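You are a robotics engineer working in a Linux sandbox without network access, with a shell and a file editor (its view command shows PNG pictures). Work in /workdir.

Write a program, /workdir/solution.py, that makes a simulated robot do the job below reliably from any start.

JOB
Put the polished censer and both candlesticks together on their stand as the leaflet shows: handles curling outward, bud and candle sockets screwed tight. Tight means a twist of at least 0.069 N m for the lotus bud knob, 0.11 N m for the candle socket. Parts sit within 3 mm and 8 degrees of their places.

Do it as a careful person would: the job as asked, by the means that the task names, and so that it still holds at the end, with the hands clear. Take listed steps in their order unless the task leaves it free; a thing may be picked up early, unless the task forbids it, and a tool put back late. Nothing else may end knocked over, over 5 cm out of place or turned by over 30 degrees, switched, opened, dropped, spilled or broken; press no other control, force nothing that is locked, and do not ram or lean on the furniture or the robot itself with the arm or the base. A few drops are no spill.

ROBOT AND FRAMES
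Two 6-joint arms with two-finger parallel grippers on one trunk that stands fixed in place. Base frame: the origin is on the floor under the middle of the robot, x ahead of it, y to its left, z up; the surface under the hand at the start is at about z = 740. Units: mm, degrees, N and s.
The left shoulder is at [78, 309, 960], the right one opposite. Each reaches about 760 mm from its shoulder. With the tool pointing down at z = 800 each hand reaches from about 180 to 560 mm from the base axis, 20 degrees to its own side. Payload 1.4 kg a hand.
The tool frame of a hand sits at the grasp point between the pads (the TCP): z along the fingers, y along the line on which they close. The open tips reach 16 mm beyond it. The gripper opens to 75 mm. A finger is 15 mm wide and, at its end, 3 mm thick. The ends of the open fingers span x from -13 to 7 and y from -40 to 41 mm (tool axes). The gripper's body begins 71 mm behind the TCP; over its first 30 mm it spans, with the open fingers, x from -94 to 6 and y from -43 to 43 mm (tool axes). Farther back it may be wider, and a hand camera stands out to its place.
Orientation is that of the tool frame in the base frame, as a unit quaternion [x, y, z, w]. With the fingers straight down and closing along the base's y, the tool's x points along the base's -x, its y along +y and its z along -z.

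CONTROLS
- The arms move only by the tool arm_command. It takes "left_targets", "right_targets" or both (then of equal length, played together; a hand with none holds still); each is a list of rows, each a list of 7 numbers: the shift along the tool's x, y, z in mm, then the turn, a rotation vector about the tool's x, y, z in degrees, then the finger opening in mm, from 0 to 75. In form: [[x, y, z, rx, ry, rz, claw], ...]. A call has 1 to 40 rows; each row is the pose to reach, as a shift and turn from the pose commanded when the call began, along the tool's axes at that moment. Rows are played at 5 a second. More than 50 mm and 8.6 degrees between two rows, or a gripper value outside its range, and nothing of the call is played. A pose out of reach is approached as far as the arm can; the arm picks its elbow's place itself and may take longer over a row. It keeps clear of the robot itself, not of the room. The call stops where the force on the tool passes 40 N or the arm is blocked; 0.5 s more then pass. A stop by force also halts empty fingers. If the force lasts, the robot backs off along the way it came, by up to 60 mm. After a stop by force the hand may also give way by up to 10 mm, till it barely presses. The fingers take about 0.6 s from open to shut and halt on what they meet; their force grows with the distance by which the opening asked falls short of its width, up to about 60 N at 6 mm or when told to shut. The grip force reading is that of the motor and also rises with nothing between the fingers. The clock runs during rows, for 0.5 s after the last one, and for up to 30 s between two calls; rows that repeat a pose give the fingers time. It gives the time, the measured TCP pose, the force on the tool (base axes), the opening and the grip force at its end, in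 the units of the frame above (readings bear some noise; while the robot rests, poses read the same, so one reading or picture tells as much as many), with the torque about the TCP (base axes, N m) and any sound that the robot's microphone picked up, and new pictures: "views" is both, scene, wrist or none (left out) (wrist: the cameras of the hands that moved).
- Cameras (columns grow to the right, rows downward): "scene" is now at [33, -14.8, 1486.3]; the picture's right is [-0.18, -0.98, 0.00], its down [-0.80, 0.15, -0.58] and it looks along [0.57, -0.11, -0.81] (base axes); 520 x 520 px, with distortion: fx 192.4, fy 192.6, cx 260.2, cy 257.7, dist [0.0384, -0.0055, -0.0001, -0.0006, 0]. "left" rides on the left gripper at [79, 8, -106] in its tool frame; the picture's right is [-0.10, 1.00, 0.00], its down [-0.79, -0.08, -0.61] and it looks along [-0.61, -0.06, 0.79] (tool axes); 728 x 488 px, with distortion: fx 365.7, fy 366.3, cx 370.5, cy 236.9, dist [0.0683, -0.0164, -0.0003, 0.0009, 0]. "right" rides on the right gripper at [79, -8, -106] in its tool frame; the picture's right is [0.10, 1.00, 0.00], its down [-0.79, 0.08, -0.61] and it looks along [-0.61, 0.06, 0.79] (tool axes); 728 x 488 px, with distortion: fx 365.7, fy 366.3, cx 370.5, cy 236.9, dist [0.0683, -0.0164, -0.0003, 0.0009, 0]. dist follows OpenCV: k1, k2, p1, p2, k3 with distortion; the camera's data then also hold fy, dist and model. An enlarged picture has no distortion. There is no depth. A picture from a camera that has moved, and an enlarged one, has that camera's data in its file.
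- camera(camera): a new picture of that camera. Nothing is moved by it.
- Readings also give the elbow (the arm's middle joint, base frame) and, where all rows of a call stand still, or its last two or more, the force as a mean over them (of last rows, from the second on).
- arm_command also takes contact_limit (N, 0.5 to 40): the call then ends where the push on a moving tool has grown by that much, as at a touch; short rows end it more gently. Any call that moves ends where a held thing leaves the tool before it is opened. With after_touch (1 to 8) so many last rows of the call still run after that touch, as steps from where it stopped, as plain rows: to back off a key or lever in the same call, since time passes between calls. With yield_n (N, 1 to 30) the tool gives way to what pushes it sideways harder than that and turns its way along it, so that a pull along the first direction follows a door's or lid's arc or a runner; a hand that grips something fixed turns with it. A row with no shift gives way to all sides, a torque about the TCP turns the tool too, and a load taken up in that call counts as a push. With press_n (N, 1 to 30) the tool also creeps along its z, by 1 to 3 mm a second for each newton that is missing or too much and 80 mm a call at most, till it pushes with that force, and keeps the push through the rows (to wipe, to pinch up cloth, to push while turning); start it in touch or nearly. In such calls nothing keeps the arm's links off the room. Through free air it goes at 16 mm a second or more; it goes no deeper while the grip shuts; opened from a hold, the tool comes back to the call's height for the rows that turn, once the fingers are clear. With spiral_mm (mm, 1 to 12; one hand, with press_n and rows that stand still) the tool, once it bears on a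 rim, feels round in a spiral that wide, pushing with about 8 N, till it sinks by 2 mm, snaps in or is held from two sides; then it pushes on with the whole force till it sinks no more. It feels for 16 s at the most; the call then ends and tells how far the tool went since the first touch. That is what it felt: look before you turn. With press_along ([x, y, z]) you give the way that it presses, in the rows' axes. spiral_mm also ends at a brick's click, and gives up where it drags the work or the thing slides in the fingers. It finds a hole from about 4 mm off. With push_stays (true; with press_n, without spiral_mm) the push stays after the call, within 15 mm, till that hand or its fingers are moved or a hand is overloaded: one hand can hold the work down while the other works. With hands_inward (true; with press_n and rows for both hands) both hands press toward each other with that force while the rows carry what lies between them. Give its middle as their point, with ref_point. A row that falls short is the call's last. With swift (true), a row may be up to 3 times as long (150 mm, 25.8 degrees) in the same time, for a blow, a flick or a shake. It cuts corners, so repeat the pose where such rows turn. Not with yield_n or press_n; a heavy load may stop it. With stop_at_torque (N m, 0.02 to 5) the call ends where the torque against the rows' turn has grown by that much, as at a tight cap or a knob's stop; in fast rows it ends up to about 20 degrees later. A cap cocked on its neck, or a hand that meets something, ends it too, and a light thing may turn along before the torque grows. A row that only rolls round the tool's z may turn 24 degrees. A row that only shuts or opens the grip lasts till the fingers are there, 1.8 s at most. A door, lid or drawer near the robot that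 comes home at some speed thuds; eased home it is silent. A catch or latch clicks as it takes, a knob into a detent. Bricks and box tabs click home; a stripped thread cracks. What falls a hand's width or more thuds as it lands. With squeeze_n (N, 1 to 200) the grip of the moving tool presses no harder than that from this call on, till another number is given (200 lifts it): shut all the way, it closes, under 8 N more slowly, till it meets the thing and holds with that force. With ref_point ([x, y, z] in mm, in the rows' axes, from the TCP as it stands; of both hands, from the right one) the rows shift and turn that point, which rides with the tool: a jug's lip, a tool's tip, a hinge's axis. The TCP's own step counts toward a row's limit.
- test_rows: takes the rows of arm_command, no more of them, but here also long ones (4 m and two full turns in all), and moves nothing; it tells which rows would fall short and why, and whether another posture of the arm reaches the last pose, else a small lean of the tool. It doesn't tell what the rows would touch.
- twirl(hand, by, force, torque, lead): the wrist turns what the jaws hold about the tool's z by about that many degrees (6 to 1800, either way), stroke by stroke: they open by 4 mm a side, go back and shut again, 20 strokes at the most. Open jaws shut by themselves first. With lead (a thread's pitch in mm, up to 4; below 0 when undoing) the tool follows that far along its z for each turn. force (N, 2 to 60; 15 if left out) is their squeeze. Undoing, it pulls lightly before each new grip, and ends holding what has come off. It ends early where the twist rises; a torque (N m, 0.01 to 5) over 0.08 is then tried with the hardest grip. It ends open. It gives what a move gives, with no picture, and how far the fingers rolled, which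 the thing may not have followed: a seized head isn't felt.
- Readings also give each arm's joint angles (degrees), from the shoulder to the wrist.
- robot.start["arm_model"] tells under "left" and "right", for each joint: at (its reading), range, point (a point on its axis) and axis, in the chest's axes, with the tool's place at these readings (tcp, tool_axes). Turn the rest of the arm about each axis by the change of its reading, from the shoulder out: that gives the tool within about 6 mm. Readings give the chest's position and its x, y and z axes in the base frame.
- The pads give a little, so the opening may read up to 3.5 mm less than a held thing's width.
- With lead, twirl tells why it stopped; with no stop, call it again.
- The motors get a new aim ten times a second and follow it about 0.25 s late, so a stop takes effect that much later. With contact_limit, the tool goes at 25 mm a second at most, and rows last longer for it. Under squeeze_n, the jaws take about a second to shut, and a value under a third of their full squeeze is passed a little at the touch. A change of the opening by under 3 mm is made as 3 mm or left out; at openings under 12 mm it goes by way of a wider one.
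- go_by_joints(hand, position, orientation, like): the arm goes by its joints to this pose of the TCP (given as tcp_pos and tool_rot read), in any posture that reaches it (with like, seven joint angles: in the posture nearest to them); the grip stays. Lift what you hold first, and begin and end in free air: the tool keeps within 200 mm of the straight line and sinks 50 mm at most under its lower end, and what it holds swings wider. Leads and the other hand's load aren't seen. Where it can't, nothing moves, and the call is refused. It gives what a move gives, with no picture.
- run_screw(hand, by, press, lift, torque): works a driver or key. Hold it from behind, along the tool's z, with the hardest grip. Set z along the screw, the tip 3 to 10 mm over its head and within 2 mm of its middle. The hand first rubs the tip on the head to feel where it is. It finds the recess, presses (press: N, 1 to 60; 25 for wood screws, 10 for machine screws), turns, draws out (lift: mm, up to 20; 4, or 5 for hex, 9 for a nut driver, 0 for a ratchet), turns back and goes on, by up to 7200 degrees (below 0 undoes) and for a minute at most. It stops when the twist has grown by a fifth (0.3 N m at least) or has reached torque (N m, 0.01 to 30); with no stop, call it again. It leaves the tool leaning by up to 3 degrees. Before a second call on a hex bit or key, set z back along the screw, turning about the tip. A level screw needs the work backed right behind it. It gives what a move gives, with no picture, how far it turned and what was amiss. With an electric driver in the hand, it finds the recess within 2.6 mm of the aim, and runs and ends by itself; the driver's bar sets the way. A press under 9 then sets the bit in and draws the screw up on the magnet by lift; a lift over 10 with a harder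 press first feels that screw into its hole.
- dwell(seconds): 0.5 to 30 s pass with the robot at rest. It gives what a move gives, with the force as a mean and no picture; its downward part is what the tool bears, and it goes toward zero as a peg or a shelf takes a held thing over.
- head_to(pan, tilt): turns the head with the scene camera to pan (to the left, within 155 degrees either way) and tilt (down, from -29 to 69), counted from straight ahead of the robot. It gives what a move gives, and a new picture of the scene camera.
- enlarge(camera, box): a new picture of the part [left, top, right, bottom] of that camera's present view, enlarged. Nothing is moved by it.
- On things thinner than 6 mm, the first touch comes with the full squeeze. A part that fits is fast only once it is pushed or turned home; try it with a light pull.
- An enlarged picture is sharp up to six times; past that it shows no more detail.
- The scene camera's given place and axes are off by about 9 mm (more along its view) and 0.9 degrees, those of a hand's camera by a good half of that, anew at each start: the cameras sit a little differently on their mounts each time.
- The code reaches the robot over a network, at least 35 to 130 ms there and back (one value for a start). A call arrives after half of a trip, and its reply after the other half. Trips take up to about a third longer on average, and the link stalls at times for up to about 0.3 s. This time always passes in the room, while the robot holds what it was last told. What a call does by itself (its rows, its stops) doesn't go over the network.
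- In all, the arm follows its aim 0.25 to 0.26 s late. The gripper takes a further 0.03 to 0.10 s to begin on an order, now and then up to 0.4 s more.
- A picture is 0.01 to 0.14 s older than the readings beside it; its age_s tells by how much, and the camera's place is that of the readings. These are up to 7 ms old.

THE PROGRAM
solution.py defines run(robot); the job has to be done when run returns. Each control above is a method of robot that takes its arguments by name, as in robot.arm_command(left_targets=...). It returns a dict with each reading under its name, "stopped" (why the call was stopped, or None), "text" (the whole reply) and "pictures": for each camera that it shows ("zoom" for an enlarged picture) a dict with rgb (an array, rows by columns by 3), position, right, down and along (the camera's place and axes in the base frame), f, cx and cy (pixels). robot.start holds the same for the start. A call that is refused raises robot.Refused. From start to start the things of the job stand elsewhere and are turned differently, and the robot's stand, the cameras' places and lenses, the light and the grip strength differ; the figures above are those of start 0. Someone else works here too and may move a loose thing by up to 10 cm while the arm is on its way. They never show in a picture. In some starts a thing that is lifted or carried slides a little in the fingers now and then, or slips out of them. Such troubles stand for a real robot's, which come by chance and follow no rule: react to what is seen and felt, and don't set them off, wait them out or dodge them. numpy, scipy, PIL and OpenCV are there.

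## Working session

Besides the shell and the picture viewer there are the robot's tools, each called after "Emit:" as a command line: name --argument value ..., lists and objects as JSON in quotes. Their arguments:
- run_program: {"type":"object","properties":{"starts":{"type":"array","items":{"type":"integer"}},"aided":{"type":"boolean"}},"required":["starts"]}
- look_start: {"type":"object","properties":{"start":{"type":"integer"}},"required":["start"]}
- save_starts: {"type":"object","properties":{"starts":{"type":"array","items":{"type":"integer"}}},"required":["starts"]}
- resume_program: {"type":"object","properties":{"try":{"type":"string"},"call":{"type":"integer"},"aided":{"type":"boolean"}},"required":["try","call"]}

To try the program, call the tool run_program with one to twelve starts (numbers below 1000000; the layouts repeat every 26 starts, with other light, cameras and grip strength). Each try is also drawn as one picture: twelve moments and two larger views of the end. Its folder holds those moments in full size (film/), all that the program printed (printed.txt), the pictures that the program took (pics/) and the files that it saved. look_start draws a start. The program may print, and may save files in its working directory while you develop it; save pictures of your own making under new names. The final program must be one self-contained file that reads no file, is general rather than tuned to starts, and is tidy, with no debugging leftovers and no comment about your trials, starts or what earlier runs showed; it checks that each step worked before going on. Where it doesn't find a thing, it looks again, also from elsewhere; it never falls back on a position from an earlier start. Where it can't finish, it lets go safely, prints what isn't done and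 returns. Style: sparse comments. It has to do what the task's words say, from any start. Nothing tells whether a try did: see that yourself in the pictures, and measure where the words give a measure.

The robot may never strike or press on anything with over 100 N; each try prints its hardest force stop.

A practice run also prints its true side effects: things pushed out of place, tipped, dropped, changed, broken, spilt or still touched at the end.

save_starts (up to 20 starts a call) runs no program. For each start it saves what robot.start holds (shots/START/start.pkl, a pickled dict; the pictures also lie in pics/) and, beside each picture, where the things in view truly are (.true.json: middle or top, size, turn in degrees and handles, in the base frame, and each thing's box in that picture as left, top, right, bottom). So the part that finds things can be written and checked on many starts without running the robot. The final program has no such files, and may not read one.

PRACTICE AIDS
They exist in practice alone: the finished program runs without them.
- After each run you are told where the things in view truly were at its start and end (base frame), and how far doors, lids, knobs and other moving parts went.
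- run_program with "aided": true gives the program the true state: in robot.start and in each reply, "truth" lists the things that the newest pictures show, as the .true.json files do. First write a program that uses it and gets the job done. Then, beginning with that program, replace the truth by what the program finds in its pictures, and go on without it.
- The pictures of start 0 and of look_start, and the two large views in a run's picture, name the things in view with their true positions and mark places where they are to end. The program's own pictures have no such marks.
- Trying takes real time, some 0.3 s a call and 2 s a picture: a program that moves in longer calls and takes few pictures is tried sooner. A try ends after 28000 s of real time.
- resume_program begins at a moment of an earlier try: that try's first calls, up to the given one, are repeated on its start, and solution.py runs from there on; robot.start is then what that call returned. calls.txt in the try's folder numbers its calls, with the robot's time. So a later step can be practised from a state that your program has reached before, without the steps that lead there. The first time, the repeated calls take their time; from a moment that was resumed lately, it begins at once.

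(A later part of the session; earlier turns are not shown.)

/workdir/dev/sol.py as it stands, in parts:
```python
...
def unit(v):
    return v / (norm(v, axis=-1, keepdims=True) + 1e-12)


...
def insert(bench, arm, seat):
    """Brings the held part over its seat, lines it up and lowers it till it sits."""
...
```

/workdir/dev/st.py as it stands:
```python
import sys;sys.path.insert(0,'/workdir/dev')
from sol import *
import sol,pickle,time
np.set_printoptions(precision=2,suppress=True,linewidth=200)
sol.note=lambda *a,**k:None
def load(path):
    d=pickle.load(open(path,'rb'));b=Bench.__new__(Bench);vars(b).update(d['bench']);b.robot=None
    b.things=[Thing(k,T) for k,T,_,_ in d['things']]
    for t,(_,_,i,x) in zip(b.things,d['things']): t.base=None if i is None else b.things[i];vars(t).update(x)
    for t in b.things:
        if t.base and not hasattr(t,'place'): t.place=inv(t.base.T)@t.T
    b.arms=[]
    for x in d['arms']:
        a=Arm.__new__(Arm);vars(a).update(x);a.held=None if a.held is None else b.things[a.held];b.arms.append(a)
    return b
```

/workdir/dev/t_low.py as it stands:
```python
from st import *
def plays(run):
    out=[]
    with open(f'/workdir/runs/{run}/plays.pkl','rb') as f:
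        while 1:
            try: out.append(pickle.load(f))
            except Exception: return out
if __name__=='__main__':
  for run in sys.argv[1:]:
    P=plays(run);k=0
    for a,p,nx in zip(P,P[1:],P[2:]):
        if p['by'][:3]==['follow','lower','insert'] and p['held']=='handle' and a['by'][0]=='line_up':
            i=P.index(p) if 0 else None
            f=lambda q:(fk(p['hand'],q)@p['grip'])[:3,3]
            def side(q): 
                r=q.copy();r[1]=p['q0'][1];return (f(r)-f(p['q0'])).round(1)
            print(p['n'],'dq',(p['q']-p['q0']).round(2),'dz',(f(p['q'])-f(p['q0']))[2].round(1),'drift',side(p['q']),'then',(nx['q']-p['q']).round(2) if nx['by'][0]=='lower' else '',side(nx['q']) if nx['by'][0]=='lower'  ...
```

```bash
cd /workdir && cat src/e_world.py
```

```text
# ---------------------------------------------------------------- the work place

def finger_hull():
    z = np.r_[16, 14:-51:-4.]
    back = np.interp(z, [-50, -38, -13, 14, 16], [-95, -59, -29, -9.1, -4.6])
    front, outer = (np.interp(z, FINGER[:, 0], FINGER[:, i]) for i in (2, 4))
    grow = .06 * (16 - z)
    sides = np.full_like(z, 3.5), np.maximum(outer + 2 + grow, 4)
    return np.concatenate([np.c_[x, y, z] for x in (back - grow, (back + front) / 2, front + grow) for y in sides])


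def box_hull(*spans):
    X = np.stack(np.meshgrid(*[np.linspace(a, b, int((b - a) / 22) + 2) for a, b in spans]), -1).reshape(-1, 3)
    return X[((X == X.min(0)) | (X == X.max(0))).any(1)]


FINGER_HULL = finger_hull()
HAND_HULL = np.r_[box_hull((-97, 8), (-50, 50), (-101, -71)), box_hull((-84, -4), (-40, 40), (-210, -120)),
                  box_hull((62, 95), (-22, 22), (-122, -92)), box_hull((10, 50), (-15, 15), (-130, -110))]


def clear_of_robot(hand, q, room):
    """Whether the hand keeps off the robot's pedestal, mast and shoulders."""
    x, y, z = np.moveaxis(apply(fk(hand, q), np.r_[HAND_HULL[::3], [(0, 40, 16), (0, -40, 16)]]), -1, 0)
    shoulder = norm([x - 60, abs(y) - 300, np.maximum(z - 1000, 0)], axis=0)
    return (((x > 178 + room) | (z > 885 + room)) & (x > 30) & (shoulder > 105 + room)).all(-1)


class Relief:
    """The height of whatever stands on the table."""
    CELL, CORNER, SIZE = 2, np.array([-200, -1000]), np.array([700, 1000])

    def __init__(self, things):
        height = np.full(self.SIZE, TABLE, np.float32)
        for thing in things:
            X = apply(thing.T, thing.shape.skin)
            if thing.kind == 'leaflet':
                X = np.concatenate([X + d for d in product((-10, -6, 6, 10), (-10, -6, 6, 10), [10])])
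            np.maximum.at(height, self.cells(X), X[:, 2])
        self.fine = cv2.dilate(height, np.ones((3, 3)))
        self.bare = cv2.erode(self.fine, np.ones((3, 3)))
        self.coarse = cv2.dilate(height, cv2.getStructuringElement(cv2.MORPH_ELLIPSE, (15, 15)))

    def cells(self, X):
        at = ((X[..., :2] - self.CORNER) / self.CELL).astype(np.int32).clip(0, self.SIZE - 1)
        return at[..., 0], at[..., 1]

    def above(self, X, height):
        return (X[..., 2] - height[self.cells(X)]).min(-1)

    def under_fingers(self, tools, gap, slack=False):
        X = FINGER_HULL + np.multiply.outer(gap, [[0, .5, 0]])
        return self.above(apply(tools, np.concatenate([X, X * [1, -1, 1]], -2)), self.bare if slack else self.fine)

    def under_hand(self, tools):
        return self.above(apply(tools, HAND_HULL), self.coarse)


def parked(arm):
    return np.array([62. * arm.side, 0, 105, 70, 0, 0])


class Bench:
    """The things on the table, and the two arms that look at them and move among them."""

    def __init__(self, robot):
        self.robot, self.things, self.rng = robot, [], np.random.default_rng(0)
        self.arms = [Arm(robot, hand) for hand in SIDE]
        self.scene_error, self.top = None, None
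        self.setbacks, self.lost_at = 0, np.array([450, 0, TABLE])

    def all(self, kind):
        return [t for t in self.things if t.kind == kind]

    def relief(self, without=()):
        return Relief([t for t in self.things if t not in without and all(t is not a.held for a in self.arms)])

    def on_top(self, X, border):
        return all(cv2.pointPolygonTest(self.top, (float(x), float(y)), True) > border for x, y in X[:, :2])

    def carry(self, thing, T):
        """Puts a thing at T, together with all that rests on it."""
        change = T @ inv(thing.T)
        for other in self.things:
            if thing in other.chain():
                other.T = change @ other.T

    def settle(self):
        """Draws each seated part back toward its seat, so that the errors of fits do not add up."""
        for thing in sorted(self.things, key=lambda t: len(t.chain())):
            if thing.base:
                self.carry(thing, nudge(thing.T, SETTLING * between(thing.T, thing.base.T @ thing.place)))

    def missing(self, *kinds):
        return [kind for kind in kinds if len(self.all(kind)) < NEEDED[kind]]

    def forget(self, thing):
        self.lost_at = thing.centre
        self.things = [t for t in self.things if thing not in t.chain()]

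    # ------------------------------------------------------------ moving

    def other(self, arm):
        return self.arms[arm is self.arms[0]]

    def travel(self, arm, goal):
        """Goes to these joint angles over everything on the table."""
        self.park(self.other(arm))
        self.swing(arm, goal)

    def swing(self, arm, goal):
        relief = self.relief()
        X = FINGER_HULL + [0, arm.gap / 2, 0]
        X = np.r_[X, X * [1, -1, 1], HAND_HULL]
        if arm.held:
            X = np.r_[X, apply(arm.grip, arm.held.shape.rough)]
        # A foot may slide down by the length of its rod.
        room = 60 if arm.held and arm.held.kind == 'foot' else 22
        near = norm(between(arm.tool, arm.true(goal)) * [1, 1, 0, 2, 2, 2]) < 25
        for level in range(760, 1200, 15):
            via = []
            for q in arm.q, goal:
                rise = max(0, level - apply(arm.true(q), X)[:, 2].min())
                high = arm.solve(shift(z=rise) @ arm.true(q))
                if margin(high) < 0 or high[2] < min(q[2], 30) - .1:
                    high = (q + np.array([0, -1, 0, 1, 0, 0]) * rise / 7).clip(LO + 2, HI - 2)
                via.append(high)
            if near or relief.above(apply(arm.true(np.linspace(*via, 60)), X), relief.coarse).min() > room:
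                break
        corners = np.array([arm.q, *via, goal])
        steps = between(arm.true(corners[:-1]), arm.true(corners[1:]))
        effort = np.max([norm(steps[:, :3], axis=1) / 32, norm(steps[:, 3:], axis=1) / 6.5,
                         abs(np.diff(corners, axis=0)).max(1) / 6.5], 0) * [1.6, 1, 1.6] + 1e-3
        at = np.r_[0, np.cumsum(effort)]
        n = int(at[-1]) + 4
        pace = np.cumsum(np.minimum(np.minimum(np.arange(n) + 1, n - np.arange(n)), 4) ** 1.5)
        arm.follow(np.array([np.interp(pace / pace[-1] * at[-1], at, joint) for joint in corners.T]).T)
        arm.sync()

    def slide(self, arm, T, step=8):
        """Moves the tool along a straight line, slowing down at its end."""
        start = arm.tool
        d = between(start, T)
        n = int(max(norm(d[:3]), 2 * norm(d[3:])) / step * 1.5) + 2
        path = arm.solve(np.array([nudge(start, d * u) for u in 1 - np.linspace(1, 0, n + 1)[1:] ** 1.6]))
        if margin(path).min() < 0:
            raise Trouble(f'the {arm.hand} arm cannot reach that far')
        arm.follow(path)

    def withdraw(self, arm, rise):
        if margin(arm.solve(shift(z=np.linspace(0, rise, 6)) @ arm.tool)).min() > .5:
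            self.slide(arm, shift(z=rise) @ arm.tool, 12)
        else:
            up = np.array([0, -1, 0, 1, 0, 0]) * rise / 7
            arm.follow(np.linspace(arm.q, (arm.q + up).clip(LO + 1, HI - 1), int(rise / 10) + 3)[1:])

    def park(self, *arms):
        for arm in arms:
            if norm(arm.q - parked(arm)) > 10:
                self.swing(arm, parked(arm))

    # ------------------------------------------------------------ looking

    def scene_view(self):
        whole = View(self.robot.head_to(pan=0, tilt=55)['pictures']['scene'])
        u = whole.project(np.array([(x, y, TABLE) for x in (170, 930) for y in (-620, 620)]))
        lo, hi = np.maximum(u.min(0), 0), np.minimum(u.max(0), whole.size)
        cuts = [np.linspace(a, b, int((b - a) / whole.f / .5) + 2) for a, b in zip(lo, hi)]
        boxes_ = [[max(x0 - 3, 0), max(y0 - 3, 0), x1 + 3, y1 + 3] for (x0, x1), (y0, y1) in
                  product(*[zip(c, c[1:]) for c in cuts])]
        return View(stitch([self.robot.enlarge(camera='scene', box=[min(int(v), 520) for v in box])['pictures']['zoom']
                            for box in boxes_]))

    def survey(self):
        """Checks the known things with the scene camera and looks for the missing ones."""
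        self.park(*self.arms)
        self.settle()
        view = self.scene_view()
        given = view.T
        if self.scene_error is None:
            self.things = find(view, [])
            cov, scatter = spread([6, 6, 9, .9, .9, .9]), 15
        else:
            view.T, cov, scatter = given @ self.scene_error, spread([2, 2, 2, .2, .2, .2]), 2
        known = [t for t in self.things if t.kind != 'leaflet']
        for thing in known:
            thing.cov = None if thing.base else level_cov(scatter, 3)
        fit(view, known, self.all('leaflet'), cov, (8, 4, 3, 3))
        self.scene_error = inv(given) @ view.T
        for thing in known:
            if thing.home and thing.base:
                self.inspect(view, thing)
            elif thing.seen > 30 and not present(thing):
                self.follow_up(view, thing)
        self.things += find(view, self.things)
        blue = cv2.morphologyEx(view.mask('table'), cv2.MORPH_OPEN, np.ones((25, 25)))
        corners = [view.on_level(u, TABLE)[:2] for u in cv2.convexHull(cv2.findNonZero(blue))[:, 0]]
        self.top = np.array(corners, np.float32)
        return view

    def inspect(self, view, thing):
        """Checks that the uppermost part of a stack is still there, and fully down."""
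        free = Body(thing.shape, thing.T, spread([.4, .4, 3, 2, 2, 2]))
        fit(view, [free], [t for t in self.things if t is not thing], reach=(10, 6, 3, 2))
        note('inspect', thing.kind, round(thing.seen), thing.score, thing.contrast, free.score, between(thing.T, free.T).round(1))
        if thing.seen > 100 and not any(t.base is thing for t in self.things):
            if not present(free, .25):
                self.forget(thing)
            elif (free.T - thing.T)[2, 3] > 2.8 and free.score > thing.score + .1:
                thing.sit(thing.base, inv(thing.base.T) @ free.T)

    def follow_up(self, view, thing):
        """Forgets a thing that has gone, unless it is found nearby with its load."""
        group = [t for t in self.things if thing in t.chain()]
        others = [t for t in self.things if t not in group]
        if len(group) > 1:
            d = search(view, group, others, level_cov(45, 12), thing.centre, self.rng)
            self.carry(thing, nudge(thing.T, d, thing.centre))
            thing.cov = level_cov(5, 3)
            fit(view, group, others, reach=(10, 5, 3))
        if not present(thing):
            self.forget(thing)

    def look(self, arm, sought=None):
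        """Takes a picture and fits the camera and the things to it; the sought thing may be farther off."""
        T, cov = arm.camera()
        view = View(self.robot.camera(camera=arm.hand)['pictures'][arm.hand], T)
        hand, far_hand = arm.bodies(), self.other(arm).bodies()
        things = [t for t in self.things if t not in hand + far_hand and t.kind != 'leaflet']
        self.settle()
        for thing in things:
            thing.score = thing.seen = thing.contrast = 0
        things = [t for t in things if len(outline(view, t, [], 20, view.f * .1).u)]
        view.trusted = False
        if not things:
            return view
        ahead = np.array([T[:3, 3] + 200 * T[:3, 2]])
        J = pixel_rates(view, Outline(ahead[[0, 0]], None, np.eye(2), None, None), T[:3, 3])
        if np.sqrt(np.diag(J @ cov @ J.T).max()) > view.f / 70:
            view.T = nudge(T, -search(view, things, hand, cov, T[:3, 3], self.rng))
        before = {t: t.T for t in things}
        for thing in things:
            thing.cov = level_cov(*PLAY.get(thing.kind, (.25, 1)) if thing.base else (1.3, 1.2))
        for body in hand:
            body.T = view.T @ inv(T) @ body.T
        if sought in things and not sought.base:
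            sought.cov = level_cov(2.5, 8 if tilt(sought.T) > 30 else 2)
            others = [t for t in things + hand if t is not sought]
            d = search(view, [sought], others, sought.cov, sought.centre, self.rng)
            sought.T = nudge(sought.T, d, sought.centre)
        cov = fit(view, things, hand + far_hand + self.all('leaflet'), cov, (14, 8, 4, 2.5, 2))
        view.trusted = sum(t.seen * (t.score + .25 * t.contrast - .47) for t in things) > 20
        for thing in things:
            if not (view.trusted and (thing.base or present(thing))):
                thing.T = before[thing]
        if view.trusted:
            arm.learn(view.T, cov[:6, :6])
        view.T = arm.tool @ arm.mount
        return view

    def fit_held(self, arm, view, reach, guesses, cov):
        """The held thing as the picture shows it, starting from each of these guesses."""
        thing, tool, pivot = arm.held, arm.tool, np.eye(6)
        pivot[:3, 3:] = np.radians(np.cross(apply(tool, arm.grip[:3, 3]) - apply(tool, PAD), np.eye(3)))
        bodies = [Body(thing.shape, T, pivot @ cov @ pivot.T) for T in guesses]
        for body in bodies:
            fit(view, [body], [t for t in self.things + arm.bodies() if t is not thing], reach=reach)
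            body.worth = body.seen * (body.score - .3)
        return max(bodies, key=lambda b: b.worth)

    def look_at_held(self, arm, view):
        """Fits the held thing to the picture of its own hand; it may have slid in the fingers."""
        tool, turning = arm.tool, arm.held.kind != 'handle'
        reach = np.array([14, 8, 4, 2, 1]) * (view.f / view.local(arm.held.centre)[2] / 2.6) ** .5 + 1
        guesses = slides(arm, turning)
        best = self.fit_held(arm, view, reach, guesses[:1], spread((.9, .4, .9, 1, 1.5, 1), tool))
        sliding = spread((1, .4, 1, 1.5, 4 if turning else 1, 1.5), tool) + spread((0, 0, 3, 0, 0, 0))
        slid = self.fit_held(arm, view, reach, guesses[:1 if best.score > .5 + .1 * turning else None], sliding)
        note('fits', best.worth, best.score, between(arm.gripped, inv(tool) @ best.T).round(1), slid.worth, slid.score, between(arm.gripped, inv(tool) @ slid.T).round(1))
        if slid.seen > 110 and slid.worth > 1.25 * max(best.worth, 0) + 12:
            best, arm.gripped = slid, inv(tool) @ slid.T
        arm.held.T, arm.grip = best.T, inv(tool) @ best.T
        return best.score > .3 or best.seen < 110

    def viewpoint(self, arm, seat, doubt):
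        """Joint angles from which the other hand's camera does most to settle the doubt about the held part's place."""
        helper, relief, held = self.other(arm), self.relief(), arm.tool @ arm.grip
        mouth = apply(seat.pose, np.array([0, 0, seat.depth + 3]))
        way, height, far, roll, aside, up = self.rng.uniform((0, 17, 220, -80, -30, 10), (360, 52, 540, 80, 30, 26), (12000, 6)).T
        eyes = shift(*mouth) @ rz(way) @ ry(height) @ shift(-far) @ ry(90) @ rz(90 + roll) @ ry(aside) @ rx(-up)
        tools, eyes = eyes @ inv(helper.mount), eyes[:, :3, 3]
        q, left = helper.solve(tools), inv(inv(doubt) + sight_info(eyes - mouth))
        cost = 6 * np.sqrt(left[:, 0, 0] + left[:, 1, 1]) + (15 / margin(q)) ** 2 + (15 / height) ** 2 + far / 400
        ok = np.flatnonzero(margin(q) > 4)
        ok = ok[clear_of_robot(helper.hand, q[ok], 15) & (relief.under_fingers(tools[ok], 75) > 35) & (relief.under_hand(tools[ok]) > 35)]
        for body, X in product(set(self.things + arm.bodies()) - {arm.held}, [mouth, *apply(held, np.array([(0, 0, 3), (0, 0, 13)]))]):
            ok = ok[~body.shape.hides(body.T, eyes[ok], X)]
        busy = skeleton(arm.hand, np.array([arm.q, arm.solve(shift(*(seat.pose - held)[:3, 3]) @ arm.tool)]))[:, None, None]
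        for i in ok[np.argsort(cost[ok])]:
            path = np.linspace([helper.q, parked(helper)], q[i], 9)[1:].reshape(-1, 6)
            if (norm(skeleton(helper.hand, path)[:, :, None] - busy, axis=-1) > GIRTH + GIRTH[:, None]).all():
                note('viewpoint', helper.hand, len(ok), wrap(way[i] - yaw(arm.tool) - 90, 180), height[i], far[i], q[i].round(), np.sqrt(np.diag(left[i])))
                return q[i]
        return None

    def watch(self, arm, seat):
        """Measures the held part against its seat with the other hand's camera, from two sides if it can."""
        helper, doubt, watching = self.other(arm), spread((2, 1, 2, 0, 0, 0), arm.tool)[:3, :3], False
        for _ in range(2):
            q = self.viewpoint(arm, seat, doubt)
            if q is not None:
                helper.opening, poses = 75, [t.T for t in self.things]
                self.swing(helper, q)
                trusted = self.look(helper).trusted
                for thing, T in zip(self.things, poses):
                    thing.T = T
                if watching := trusted and self.look_across(arm, seat, doubt):
                    doubt = inv(inv(doubt) + sight_info((helper.tool @ helper.mount - arm.held.T)[:3, 3]))
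        return watching

    def look_across(self, arm, seat, doubt=np.eye(3)):
        """Corrects the held part's place by how it stands to its seat in the other hand's enlarged picture."""
        helper, held = self.other(arm), arm.tool @ arm.grip
        T, hands = helper.tool @ helper.mount, arm.bodies() + helper.bodies()
        x, y, z = apply(inv(T), apply(held, np.array([0, 0, 10])))
        centre, half = (370, 237) + 366 * np.array([x, y]) / z, 366 * 65 / z
        box = np.r_[centre - half, centre + half].clip(0, (728, 488) * 2)
        view = View(self.robot.enlarge(camera=helper.hand, box=box.astype(int).tolist())['pictures']['zoom'], T)
        reach = np.array([4, 2.4, 1.2, .6, .4]) * view.f / z
        stack = [t for t in self.things if t is not arm.held and seat.base in t.chain()]
        for thing in stack:
            thing.cov = None
        fit(view, stack, hands, spread((1.5, 1.5, .5, .1, .1, .1), T), reach)
        mouth = seat.base.shape.around(apply(seat.T, np.array([0, 0, seat.depth])), arm.held.shape.hi[1] + 12)
        mouth, coarse, found = Body(mouth, seat.base.T), view.T, []
        for x, y in product((-1.6, 0, 1.6), repeat=2):
            view.T = coarse @ shift(x, y)
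            fit(view, [mouth], stack + hands, spread((1, 1, .1, .01, .01, .01), T), reach[2:])
            found.append((mouth.score - .02 * norm((view.T - coarse)[:3, 3]), view.T))
        score, view.T = max(found, key=lambda pair: pair[0])
        if score < .35:
            view.T = coarse
        info = sight_info((view.T - held)[:3, 3])
        cov = block_diag(18 * info / info.trace() + np.eye(3) / 1e3, spread((0, 0, 0, .7, 2.5, .7), arm.tool)[3:, 3:])
        best = self.fit_held(arm, view, reach, [held], cov)
        if best.score < .45:
            best = self.fit_held(arm, view, reach, [held, *slides(arm, True)], cov)
        d = between(held, best.T)
        d[:3] = inv(inv(doubt) + info) @ info @ d[:3]
        note('across', seat.base.score, score, best.score, round(best.seen), between(T, coarse)[:3].round(1), between(coarse, view.T)[:3].round(1), 'd', (d.reshape(2, 3) @ held[:3, :3]).ravel().round(1), across=(view, stack + [best], arm))
        if sound := seat.base.score > .2 and best.score > .35:
            arm.grip = arm.gripped = inv(arm.tool) @ nudge(held, d)
        return sound

    def calibrate(self, arm):
        """Looks at the table from several postures till the arm's errors are known."""
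        centre = np.median([t.centre for t in self.things], 0) - ROOT[arm.hand][:3, 3]
        toward, mounted, good = np.degrees(np.arctan2(centre[1], centre[0])), False, 0
        relief = self.relief()
        for swing, reach, height, heading, lean in ((0, 240, 940, 0, 0), (12, 330, 910, -35, 8), (-8, 330, 900, 40, 8),
                                                    (5, 400, 890, 0, 22), (25, 260, 920, -20, 0),
                                                    (-20, 260, 930, 20, -5), (0, 200, 980, 0, -8)):
            T = shift(*ROOT[arm.hand][:2, 3]) @ rz(toward + swing * arm.side) @ shift(reach, 0, height)
            T = T @ rz(heading * arm.side) @ ry(180 - lean)
            if margin(arm.solve(T)) > 2 and min(relief.under_fingers(T, 75), relief.under_hand(T)) > 40:
                self.travel(arm, arm.solve(T))
                if not mounted:
                    mounted = arm.fit_mount(self.robot.enlarge(camera=arm.hand, box=[170, 130, 560, 390])['pictures']['zoom'])
                good += mounted and self.look(arm).trusted
                if good == 4:
                    break
        if good < 2:
            raise Trouble(f'the {arm.hand} arm could not be calibrated')

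    def hunt(self, kind):
        """Looks over the table with the hands' cameras till no thing of this kind is missing."""
        spots = sorted(product((300, 470, 640), range(-400, 401, 200)), key=lambda spot: norm(spot - self.lost_at[:2]))
        for i, (x, y) in enumerate([self.lost_at[:2]] * 4 + spots):
            arm = self.arms[i % 2 if i < 4 else int(y < 0)]
            toward, relief = np.degrees(np.arctan2(y - 300 * arm.side, x - 60)), self.relief()
            for lean, far in product((-25, -10, 5, 20)[::1 if i < 2 else -1], (290, 350)):
                camera = rz(toward + self.rng.uniform(-40, 40)) @ ry(180 - lean) @ arm.mount
                T = shift(x, y, TABLE) @ shift(*-camera[:3, 3]) @ camera @ shift(0, .25 * far, -far) @ inv(arm.mount)
                if (margin(arm.solve(T)) > 4 and clear_of_robot(arm.hand, arm.solve(T), 15)
                        and min(relief.under_fingers(T, 75), relief.under_hand(T)) > 40):
                    arm.opening = 75
                    self.travel(arm, arm.solve(T))
                    self.things += find(self.look(arm), self.things, arm.bodies())
                    break
            if not self.missing(kind):
                return
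        raise Trouble(f'a {kind} cannot be found')


SETTLING = np.array([.4, .4, .4, .4, .4, .05])
PLAY = {'plinth': (.3, .6), 'bowl': (.5, 1.2), 'lid': (.4, 1), 'foot': (.45, 1), 'handle': (.6, 3)}


def sight_info(sight):
    """What a picture tells about the place of a point that lies so far, and that way, from its camera."""
    way = unit(sight)
    return (np.eye(3) - way[..., None] * way[..., None, :]) * (1500 / norm(sight, axis=-1)[..., None, None]) ** 2


def slipped(x, z, pitch):
    """A change of a thing's place between the pads."""
    return shift(*PAD + (x, 0, z)) @ ry(pitch) @ shift(*-PAD)


def slides(arm, turning):
    """Poses that the held part may have taken by sinking and turning between the pads, or lying nearer or farther."""
    tool, poses = arm.tool, []
    pad = apply(tool, PAD)
    top = apply(tool @ arm.gripped, arm.held.shape.corners)[:, 2].max()
    for sunk, pitch in product(np.arange(0, max(top - pad[2], 11), 5), (0, -10, 10) if turning else [0]):
        poses.append(shift(z=-sunk) @ tool @ slipped(0, 0, pitch) @ arm.gripped)
    sight = unit(pad - apply(tool, arm.mount[:3, 3]))
    return poses + [shift(*depth * sight) @ poses[0] for depth in (-7, 7) if turning]


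def present(thing, bar=.55):
    return thing.score + .5 * thing.contrast > bar
```

```bash
cd /workdir && cat src/h_run.py dev/hooks.py && cat dev/t_back.py && ls dev runs | head -150
```

```text
# ---------------------------------------------------------------- the job

HARD = 6


def unfinished(bench):
    """The kinds of part that are not yet in place, in the leaflet's order."""
    return [kind for kind in STEPS if sum(t.home for t in bench.all(kind)) < NEEDED[kind]]


def let_go(bench, arm):
    """Leaves the hand open, empty and raised."""
    thing = arm.held
    if thing:
        arm.rest(4)
        if arm.gap > 2:
            with suppress(Trouble):
                bench.withdraw(arm, 30)
                bench.look_at_held(arm, bench.look(arm))
                put_away(bench, arm)
        if arm.held:
            thing.T = arm.tool @ arm.grip
            bench.forget(thing)
    if arm.opening == 0:
        release(bench, arm, 40)


def choose(bench, kind):
    """The next move toward having the parts of this kind in place."""
    for absent in bench.missing('stand', 'block', *STEPS):
        if absent in ('stand', kind) or not bench.setbacks and kind == 'plinth':
            bench.hunt(absent)
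    if kind == 'plinth' and bench.all('stand')[0].lifts < 4 and rehearse(bench) > HARD:
        with suppress(Trouble):
            return stand_move(bench)
    with suppress(Trouble):
        later = [t for t in hemmed_in(bench) if t.kind != kind or NEEDED[kind] > 1]
        return clear_away(bench, later, near(bench.all('stand')[0].T))
    return with_room(bench, kind)


def awkward(bench, kind):
    """The loose parts of this kind that have eluded the fingers, or offer them no grasp."""
    return [t for t in loose_parts(bench) if t.kind == kind and (
        norm((t.centre - bench.lost_at)[:2]) < 25 or site_costs(bench, kind, t.T, bench.relief([t])).min() > 15)]


def recover(bench):
    """Empties the hands and looks afresh."""
    for arm in bench.arms:
        arm.sync()
    for arm in bench.arms:
        let_go(bench, arm)
    bench.survey()


def assemble(bench):
    moves, record, stuck = 0, 0, False
    while unfinished(bench) and bench.setbacks < 12 and moves < 25:
        moves += 1
        try:
            kind = unfinished(bench)[0]
            if stuck and awkward(bench, kind):
                shove(bench, *best_shove(bench, awkward(bench, kind)))
            stuck = False
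            carry_out(bench, *choose(bench, kind))
            if not unfinished(bench):
                bench.survey()
        except Trouble as why:
            print(why)
            note('TROUBLE', why, truth_of((unfinished(bench) or ['bud'])[0]))
            bench.setbacks += 1
            stuck = bench.setbacks % 3 == 0
            for _ in range(3):
                with suppress(Trouble):
                    recover(bench)
                    break
        if sum(t.home for t in bench.things) > record:
            moves, record, bench.setbacks = 0, sum(t.home for t in bench.things), 0
        note(bench)


def run(robot):
    bench = Bench(robot)
    try:
        for arm in bench.arms:
            arm.sync()
        bench.survey()
        for arm in bench.arms:
            bench.calibrate(arm)
        assemble(bench)
    except (Trouble, robot.Refused) as why:
        print(why)
        with suppress(Trouble, robot.Refused):
            recover(bench)
    print('Not in place: ' + ', '.join(unfinished(bench)) if unfinished(bench) else 'The set is assembled.')
# ---- dev hooks
import sys,pickle,time,os
sys.path.insert(0,'/workdir/dev')
from PIL import Image
np.set_printoptions(precision=2,suppress=True,linewidth=200)
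class _Rec:
    def __init__(s,robot): s._r=robot;s.start=robot.start;s.Refused=robot.Refused;s.n=0;s.last=robot.start;s.truth=robot.start.get('truth');s.t=0
    def __getattr__(s,name):
        def f(**k):
            r=getattr(s._r,name)(**k);s.n+=1;s.last=r;s.t=r.get('time',s.t)
            if r.get('truth'): s.truth=r['truth']
            for l in r['text'].split('\n'):
                if any(w in l.lower() for w in('sound','heard','click','thud','crack','short','slid')): note('TEXT',l[:200])
            return r
        return f
_R=None;_log=open('log.txt','w',buffering=1)
_homes=[1]
def note(*a,across=None):
    if across: _overlay(across[0],across[1],[b for b in across[2].bodies() if b is not across[2].held],f'a{_R.n:04d}.jpg');pickle.dump(dict(rgb=across[0].rgb,f=across[0].f,c=across[0].c,T=across[0].T,bodies=[(getattr(b,'kind','handle'),b.T) for b in across[1]],tool=across[2].tool,gap=across[2].gap),open(f'across{_R.n:04d}.pkl','wb'))
    if isinstance(a[0],Bench):
        n=sum(t.home for t in a[0].things)
        if n!=_homes[0] or not os.path.exists('state_1.pkl'): _homes[0]=n;save_state(a[0],n)
        return
    print(f'[{_R.n} {_R.t:.0f}s c{time.process_time():.0f}]',*[f'{x:.2f}' if isinstance(x,float) else x for x in a],file=_log)
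def _kind(t): return {'knob':'bud'}.get(t['name'].split()[-1],t['name'].split()[-1])
def truth_of(kind): return [(t['centre'],t['yaw'],t['tilt']) for t in _R.truth or () if _kind(t)==kind]
def _overlay(view,bodies,others,name):
    im=view.rgb.copy()
    for b in bodies:
        l=outline(view,b,[*bodies,*others],1500)
        for p in l.u[::2]: cv2.circle(im,tuple(int(v) for v in np.round(p*16)),7,(255,0,255),-1,cv2.LINE_AA,4)
    Image.fromarray(im).save(name,quality=90)
_look=Bench.look
def _look2(self,arm,focus=None):
    T0=arm.tool;v=_look(self,arm,focus);seen=[t for t in self.things if t.seen>0 and t is not arm.held and t.kind!='leaflet']
    note('look',arm.hand,v.trusted,'d',between(T0,arm.tool).round(1),' '.join(f'{t.kind[:4]}{t.score:.2f}/{t.contrast:.1f}' for t in seen if t.seen>150))
    _overlay(v,seen,arm.bodies(),f'o{_R.n:04d}.jpg')
    return v
Bench.look=_look2
_held=Bench.look_at_held
def _offset(t):
    c=[x for x in _R.truth or () if _kind(x)==t.kind]
    if not c: return None,None
    x=min(c,key=lambda x:norm(t.centre-x['centre']));return t.centre-x['centre'],x['tilt']
def _held2(self,arm,v):
    g=arm.gripped;t=arm.held
    keep=(dict(rgb=v.rgb,f=v.f,c=v.c,T=v.T,things=[(t.kind,t.T) for t in self.things if t is not arm.held],kind=t.kind,tool=arm.tool,q=arm.q,gap=arm.gap,grip=arm.gripped,hand=arm.hand,truth=_R.truth))
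    ok=_held(self,arm,v)
    if g is not arm.gripped or not ok: pickle.dump(keep,open(f'held{_R.n:04d}.pkl','wb'))
    d,tl=_offset(t);ref=[o for o in (_offset(x)[0] for x in self.things if x is not t and x.seen>100 and x.kind!='leaflet' and x.score>.45) if o is not None]
    err=((d-np.median(ref,0))@arm.tool[:3,:3]).round(1) if d is not None and ref else None
    note('held',t.kind,'SLID' if g is not arm.gripped else '',f'gap {arm.gap} err(tool axes)',err,'tilt',round(float(tilt(t.T))),tl)
    _overlay(v,[x for x in self.things if (x.seen>0 or x is t) and x.kind!='leaflet'],arm.bodies()[:3],f'o{_R.n:04d}.jpg')
    return ok
Bench.look_at_held=_held2
def record(robot):
    global _R
    _R=_Rec(robot);return _R
def save_state(bench,name):
    ts=bench.things
    d=dict(n=_R.n,things=[(t.kind,t.T,ts.index(t.base) if t.base else None,{k:v for k,v in vars(t).items() if k in('home','turned','twists','lifts','place')}) for t in ts],
           arms=[{k:(ts.index(v) if isinstance(v,Thing) else v) for k,v in vars(a).items() if k not in('robot','reply')} for a in bench.arms],
           bench={k:v for k,v in vars(bench).items() if k not in('robot','things','arms')})
    pickle.dump(d,open(f'state_{name}.pkl','wb'));note('STATE',name)
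def load_state(robot,path):
    d=pickle.load(open(path,'rb'));_R.n=d['n'];b=Bench.__new__(Bench);vars(b).update(d['bench']);b.robot=robot
    b.things=[Thing(k,T) for k,T,_,_ in d['things']]
    for t,(_,_,i,x) in zip(b.things,d['things']): t.base=None if i is None else b.things[i];vars(t).update(x)
    b.arms=[]
    for x in d['arms']:
        a=Arm.__new__(Arm);vars(a).update(x);a.robot=robot;a.held=None if a.held is None else b.things[a.held];b.arms.append(a)
    return b
_play=Arm.play;_pl=open('plays.pkl','wb')
def _play2(self,aims,*a,**k):
    q0,a0=self.q,self.aim
    try: _play(self,aims,*a,**k)
    finally:
        pickle.dump(dict(n=_R.n,hand=self.hand,q0=q0,a0=a0,aims=np.array(aims),q=self.q,held=self.held and self.held.kind,grip=self.grip,by=[sys._getframe(i).f_code.co_name for i in(1,2,3)],tag=getattr(self,'tag',None),force=self.reply[self.hand+'_force'],torque=self.reply[self.hand+'_torque'],gap=self.gap),_pl);_pl.flush()
Arm.play=_play2

_survey=Bench.survey
def _survey2(self,*a,**k):
    before=list(self.things);v=_survey(self,*a,**k);_overlay(v,self.things,[],f's{_R.n:04d}.jpg')
    note('survey gone',[(t.kind,round(t.score,2),round(t.contrast,2)) for t in before if t not in self.things],'new',[t.kind[:4] for t in self.things if t not in before],'missing',list((NEEDED-Counter(t.kind for t in self.things)).elements()))
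    return v
Bench.survey=_survey2

_run=run
def run(robot): _run(record(robot))
from st import *
from PIL import Image,ImageDraw
M=Image.new('RGB',(1400,800),'white');dr=ImageDraw.Draw(M)
for r,run in enumerate(sys.argv[1:]):
    o=pickle.load(open(f'/workdir/runs/{run}/out.pkl','rb'));o0=o[0]
    t=unit(o0['J'][:3,0]);print('mm/deg',o0['J'][:3].T@t,o0['q'])
    for i,x in enumerate(o):
        for val,col in (((x['true']-o0['true'])[:3,3]@t,'red'),((x['read']-o0['read'])[:3,3]@t,'blue'),(o0['J'][:3].T@t@(x['aim']-x['sag']-o0['q']),'grey'),(((x['true']-x['read'])[:3,3]@t)*3,'green')):
            X,Y=20+i*17,200+400*r-val*20;dr.ellipse((X-3,Y-3,X+3,Y+3),fill=col)
        g=x['tag'];dr.text((X-4,380+400*r),(g if isinstance(g,str) else g[0][0]+str(g[1]))[:2],fill='black')
    for k in range(-8,9,2): dr.line((0,200+400*r-k*20,1400,200+400*r-k*20),fill=(220,220,220))
M.save('/tmp/m.png')
dev:
__pycache__
ac.py
armfit.py
armfit2.py
armfit3.py
ba.out
ba.py
calcams.pkl
calcams.py
campose.py
cams.pkl
chaos.json
chk.py
dbg.py
ed.py
finger.json
fingerfit.py
geom.json
hand.py
hooks.py
ins.py
kin.py
layouts.py
lg.sh
models.py
mosaic.py
mosaics.pkl
plays.py
plot.py
show.py
sol.py
st.py
survey_fit.py
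t_across.py
t_back.py
t_body.py
t_c.py
t_cal.py
t_cliff.py
t_d.py
t_drift.py
t_drift2.py
t_ear.py
t_ear2.py
t_far.py
t_find.py
t_fr.py
t_fr2.py
t_h.py
t_held.py
t_hv.py
t_hv2.py
t_hv3.py
t_hv4.py
t_hyst.py
t_leaf.py
t_lie.py
t_lie2.py
t_low.py
t_mask.py
t_meet.py
t_peg.py
t_pl.py
t_reach.py
t_reh.py
t_route.py
t_s2.py
t_seats.py
t_slip.py
t_stable.py
t_stand.py
t_vp.py
t_watch.py
views.pkl
vis.py
x1.py
x2.py
x3.py
x4.py
x5.py
x6.py
x7.py
x8.py
x9.py

runs:
002_start0
004_start1
005_start1
006_start1
007_start2
008_start2
009_start2
010_start2
011_start2
012_start2
013_start4
014_start15
015_start11
016_start0
016_start10
016_start12
016_start14
016_start3
016_start5
016_start7
016_start9
017_start10
017_start14
017_start3
017_start9
018_start3
019_start3
019_start9
020_start9
021_start9
022_start14
023_start10
023_start14
023_start3
023_start9
024_start14
024_start9
025_start14
025_start9
026_start9
027_start9
028_start9
029_start9
030_start9
031_start9
032_start9
033_start11
033_start12
033_start14
033_start9
034_start11
034_start14
034_start3
034_start9
035_start9
036_start0
036_start11
036_start12
036_start14
037_start0
037_start11
037_start12
037_start14
```

```bash
cd /workdir && cat dev/x9.py && cat dev/t_hyst.py && cat dev/st.py && OPENBLAS_NUM_THREADS=1 python - <<'E'
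import sys;sys.path.insert(0,'dev')
from st import *
np.set_printoptions(precision=2,suppress=True,linewidth=200)
for run in ('046_start11','046_start0'):
    o=pickle.load(open(f'/workdir/runs/{run}/out.pkl','rb'));o0=o[0]
    t=unit(o0['J'][:3,0]);print(run,len(o),o0.keys(),'mm/deg',o0['J'][:3].T@t,o0['q'])
E
```

```text
def assemble(bench):
    out=[];robot=bench.robot
    t=bench.all('stand')[0];a=bench.arms[0]
    pl=bench.all('plinth')[0]
    c=site_costs(bench,'plinth',pl.T,bench.relief([pl]));i,g,k=np.unravel_index(c.argmin(),c.shape);a=bench.arms[i]
    bench.travel(a,a.solve(shift(z=45)@pl.T@grasps('plinth')[0][g,k]))
    for _ in range(3): bench.look(a)
    for t in bench.things: t.cov=None
    def rec(tag):
        r=robot.camera(camera=a.hand);T=a.tool@a.mount
        H=rates(lambda q:a.true(q)@a.mount,a.q);v=View(r['pictures'][a.hand],T)
        ts=[t for t in bench.things if t.kind!='leaflet']
        fit(v,ts,a.bodies(),H@H.T*.4**2+np.eye(6)*1e-5,(6,3,2,2))
        out.append(dict(tag=tag,q=a.q,aim=a.aim,sag=a.drag(a.q)[0],read=a.tool,true=v.T@inv(a.mount),J=rates(lambda q:a.true(q),a.q),torque=a.reply[a.hand+'_torque'],force=a.reply[a.hand+'_force']))
    rec('start')
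    for j,steps in ((0,[.15]*7+[-.15]*12+[.15]*9),(4,[.25]*5+[-.25]*10+[.25]*7)):
        e=np.eye(6)[j]
        for s in steps: a.play([a.aim+e*s]*2);rec(('stair',j))
        a.rest(2);rec('rest')
        for s,d in ((1,.15),(1,.3),(-1,.15),(-1,.15),(-1,.3),(1,.15),(1,.15),(1,.45),(-1,.45)):
            sag,fr=a.drag(a.q);q=a.q
            a.play([q+sag+e*s*(d+fr-.12)]*2+[q+sag+e*s*d]);rec(('pulse',j,s*d))
    for j,s in ((3,1),(3,-1),(3,1),(3,-1),(1,1),(1,-1),(1,1),(1,-1)):
        a.follow(a.q+np.outer([.4,.7,.9,1,1],np.eye(6)[j])*s);rec(('follow',j,s))
    pickle.dump(out,open('out.pkl','wb'))
from t_low import *
import glob
rows=[]
for run in sys.argv[1:]:
    P=plays(run);prev=None
    A=Arm.__new__(Arm)
    for f in sorted(glob.glob(f'/workdir/runs/{run}/across*.pkl')):
        n=int(f[-8:-4]);d=pickle.load(open(f,'rb'));H=d['bodies'][-1][1]
        mine=[p for p in P if p['n']<n and p['held']];p=mine[-1];A.hand=p['hand'];A.held=None
        sag,fr=A.drag(p['q']);u=p['aims'][-1]-p['q']-sag
        feats={'lead':u}
        for w in (.05,.1,.2,.4):
            s=np.zeros(6)
            for x in mine: s=(s+x['q']-x['q0']).clip(-w,w)
            feats[w]=s/w
        J=rates(lambda x:fk(p['hand'],x)@p['grip'],p['q'])[:3]
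        cur=dict(n=n,eye=d['T'][:3,3],g=apply(inv(d['tool']),H[:3,3]),f=feats,by=p['by'][:2])
        if prev and norm(prev['eye']-cur['eye'])<8 and not any('scrub' in x['by'] for x in mine if x['n']>prev['n']) and 'lower' not in cur['by']:
            R=d['T'][:3,:3];s=unit(H[:3,3]-cur['eye']);a=unit(np.cross(s,(0,0,1)));B=np.array([a,np.cross(a,s)])
            y=B@d['tool'][:3,:3]@(cur['g']-prev['g'])
            rows.append((y,{k:B@J*(feats[k]-prev['f'][k]) for k in feats}))
        prev=cur
y=np.concatenate([r[0] for r in rows]);print(len(y),'rms',y.std())
for k in rows[0][1]:
    X=np.concatenate([r[1][k] for r in rows])[:,:5]
    c=np.linalg.solve(X.T@X+.3*np.eye(5),X.T@y);print(k,c.round(3),'res',(y-X@c).std().round(2),'sd',(np.sqrt(np.diag(inv(X.T@X+.3*np.eye(5))))*(y-X@c).std()).round(3))
import sys;sys.path.insert(0,'/workdir/dev')
from sol import *
import sol,pickle,time
np.set_printoptions(precision=2,suppress=True,linewidth=200)
sol.note=lambda *a,**k:None
def load(path):
    d=pickle.load(open(path,'rb'));b=Bench.__new__(Bench);vars(b).update(d['bench']);b.robot=None
    b.things=[Thing(k,T) for k,T,_,_ in d['things']]
    for t,(_,_,i,x) in zip(b.things,d['things']): t.base=None if i is None else b.things[i];vars(t).update(x)
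    for t in b.things:
        if t.base and not hasattr(t,'place'): t.place=inv(t.base.T)@t.T
    b.arms=[]
    for x in d['arms']:
        a=Arm.__new__(Arm);vars(a).update(x);a.held=None if a.held is None else b.things[a.held];b.arms.append(a)
    return b
046_start11 79 dict_keys(['tag', 'q', 'aim', 'sag', 'read', 'true', 'J', 'torque', 'force']) mm/deg [ 6.18  0.03  0.09  0.06 -2.93  0.68] [-47.01  28.44 107.45  37.99   3.4   30.3 ]
046_start0 79 dict_keys(['tag', 'q', 'aim', 'sag', 'read', 'true', 'J', 'torque', 'force']) mm/deg [ 6.08 -0.01 -0.04 -0.02 -2.91  0.77] [  1.3   26.91 109.89  33.88  -0.3   -4.1 ]
```

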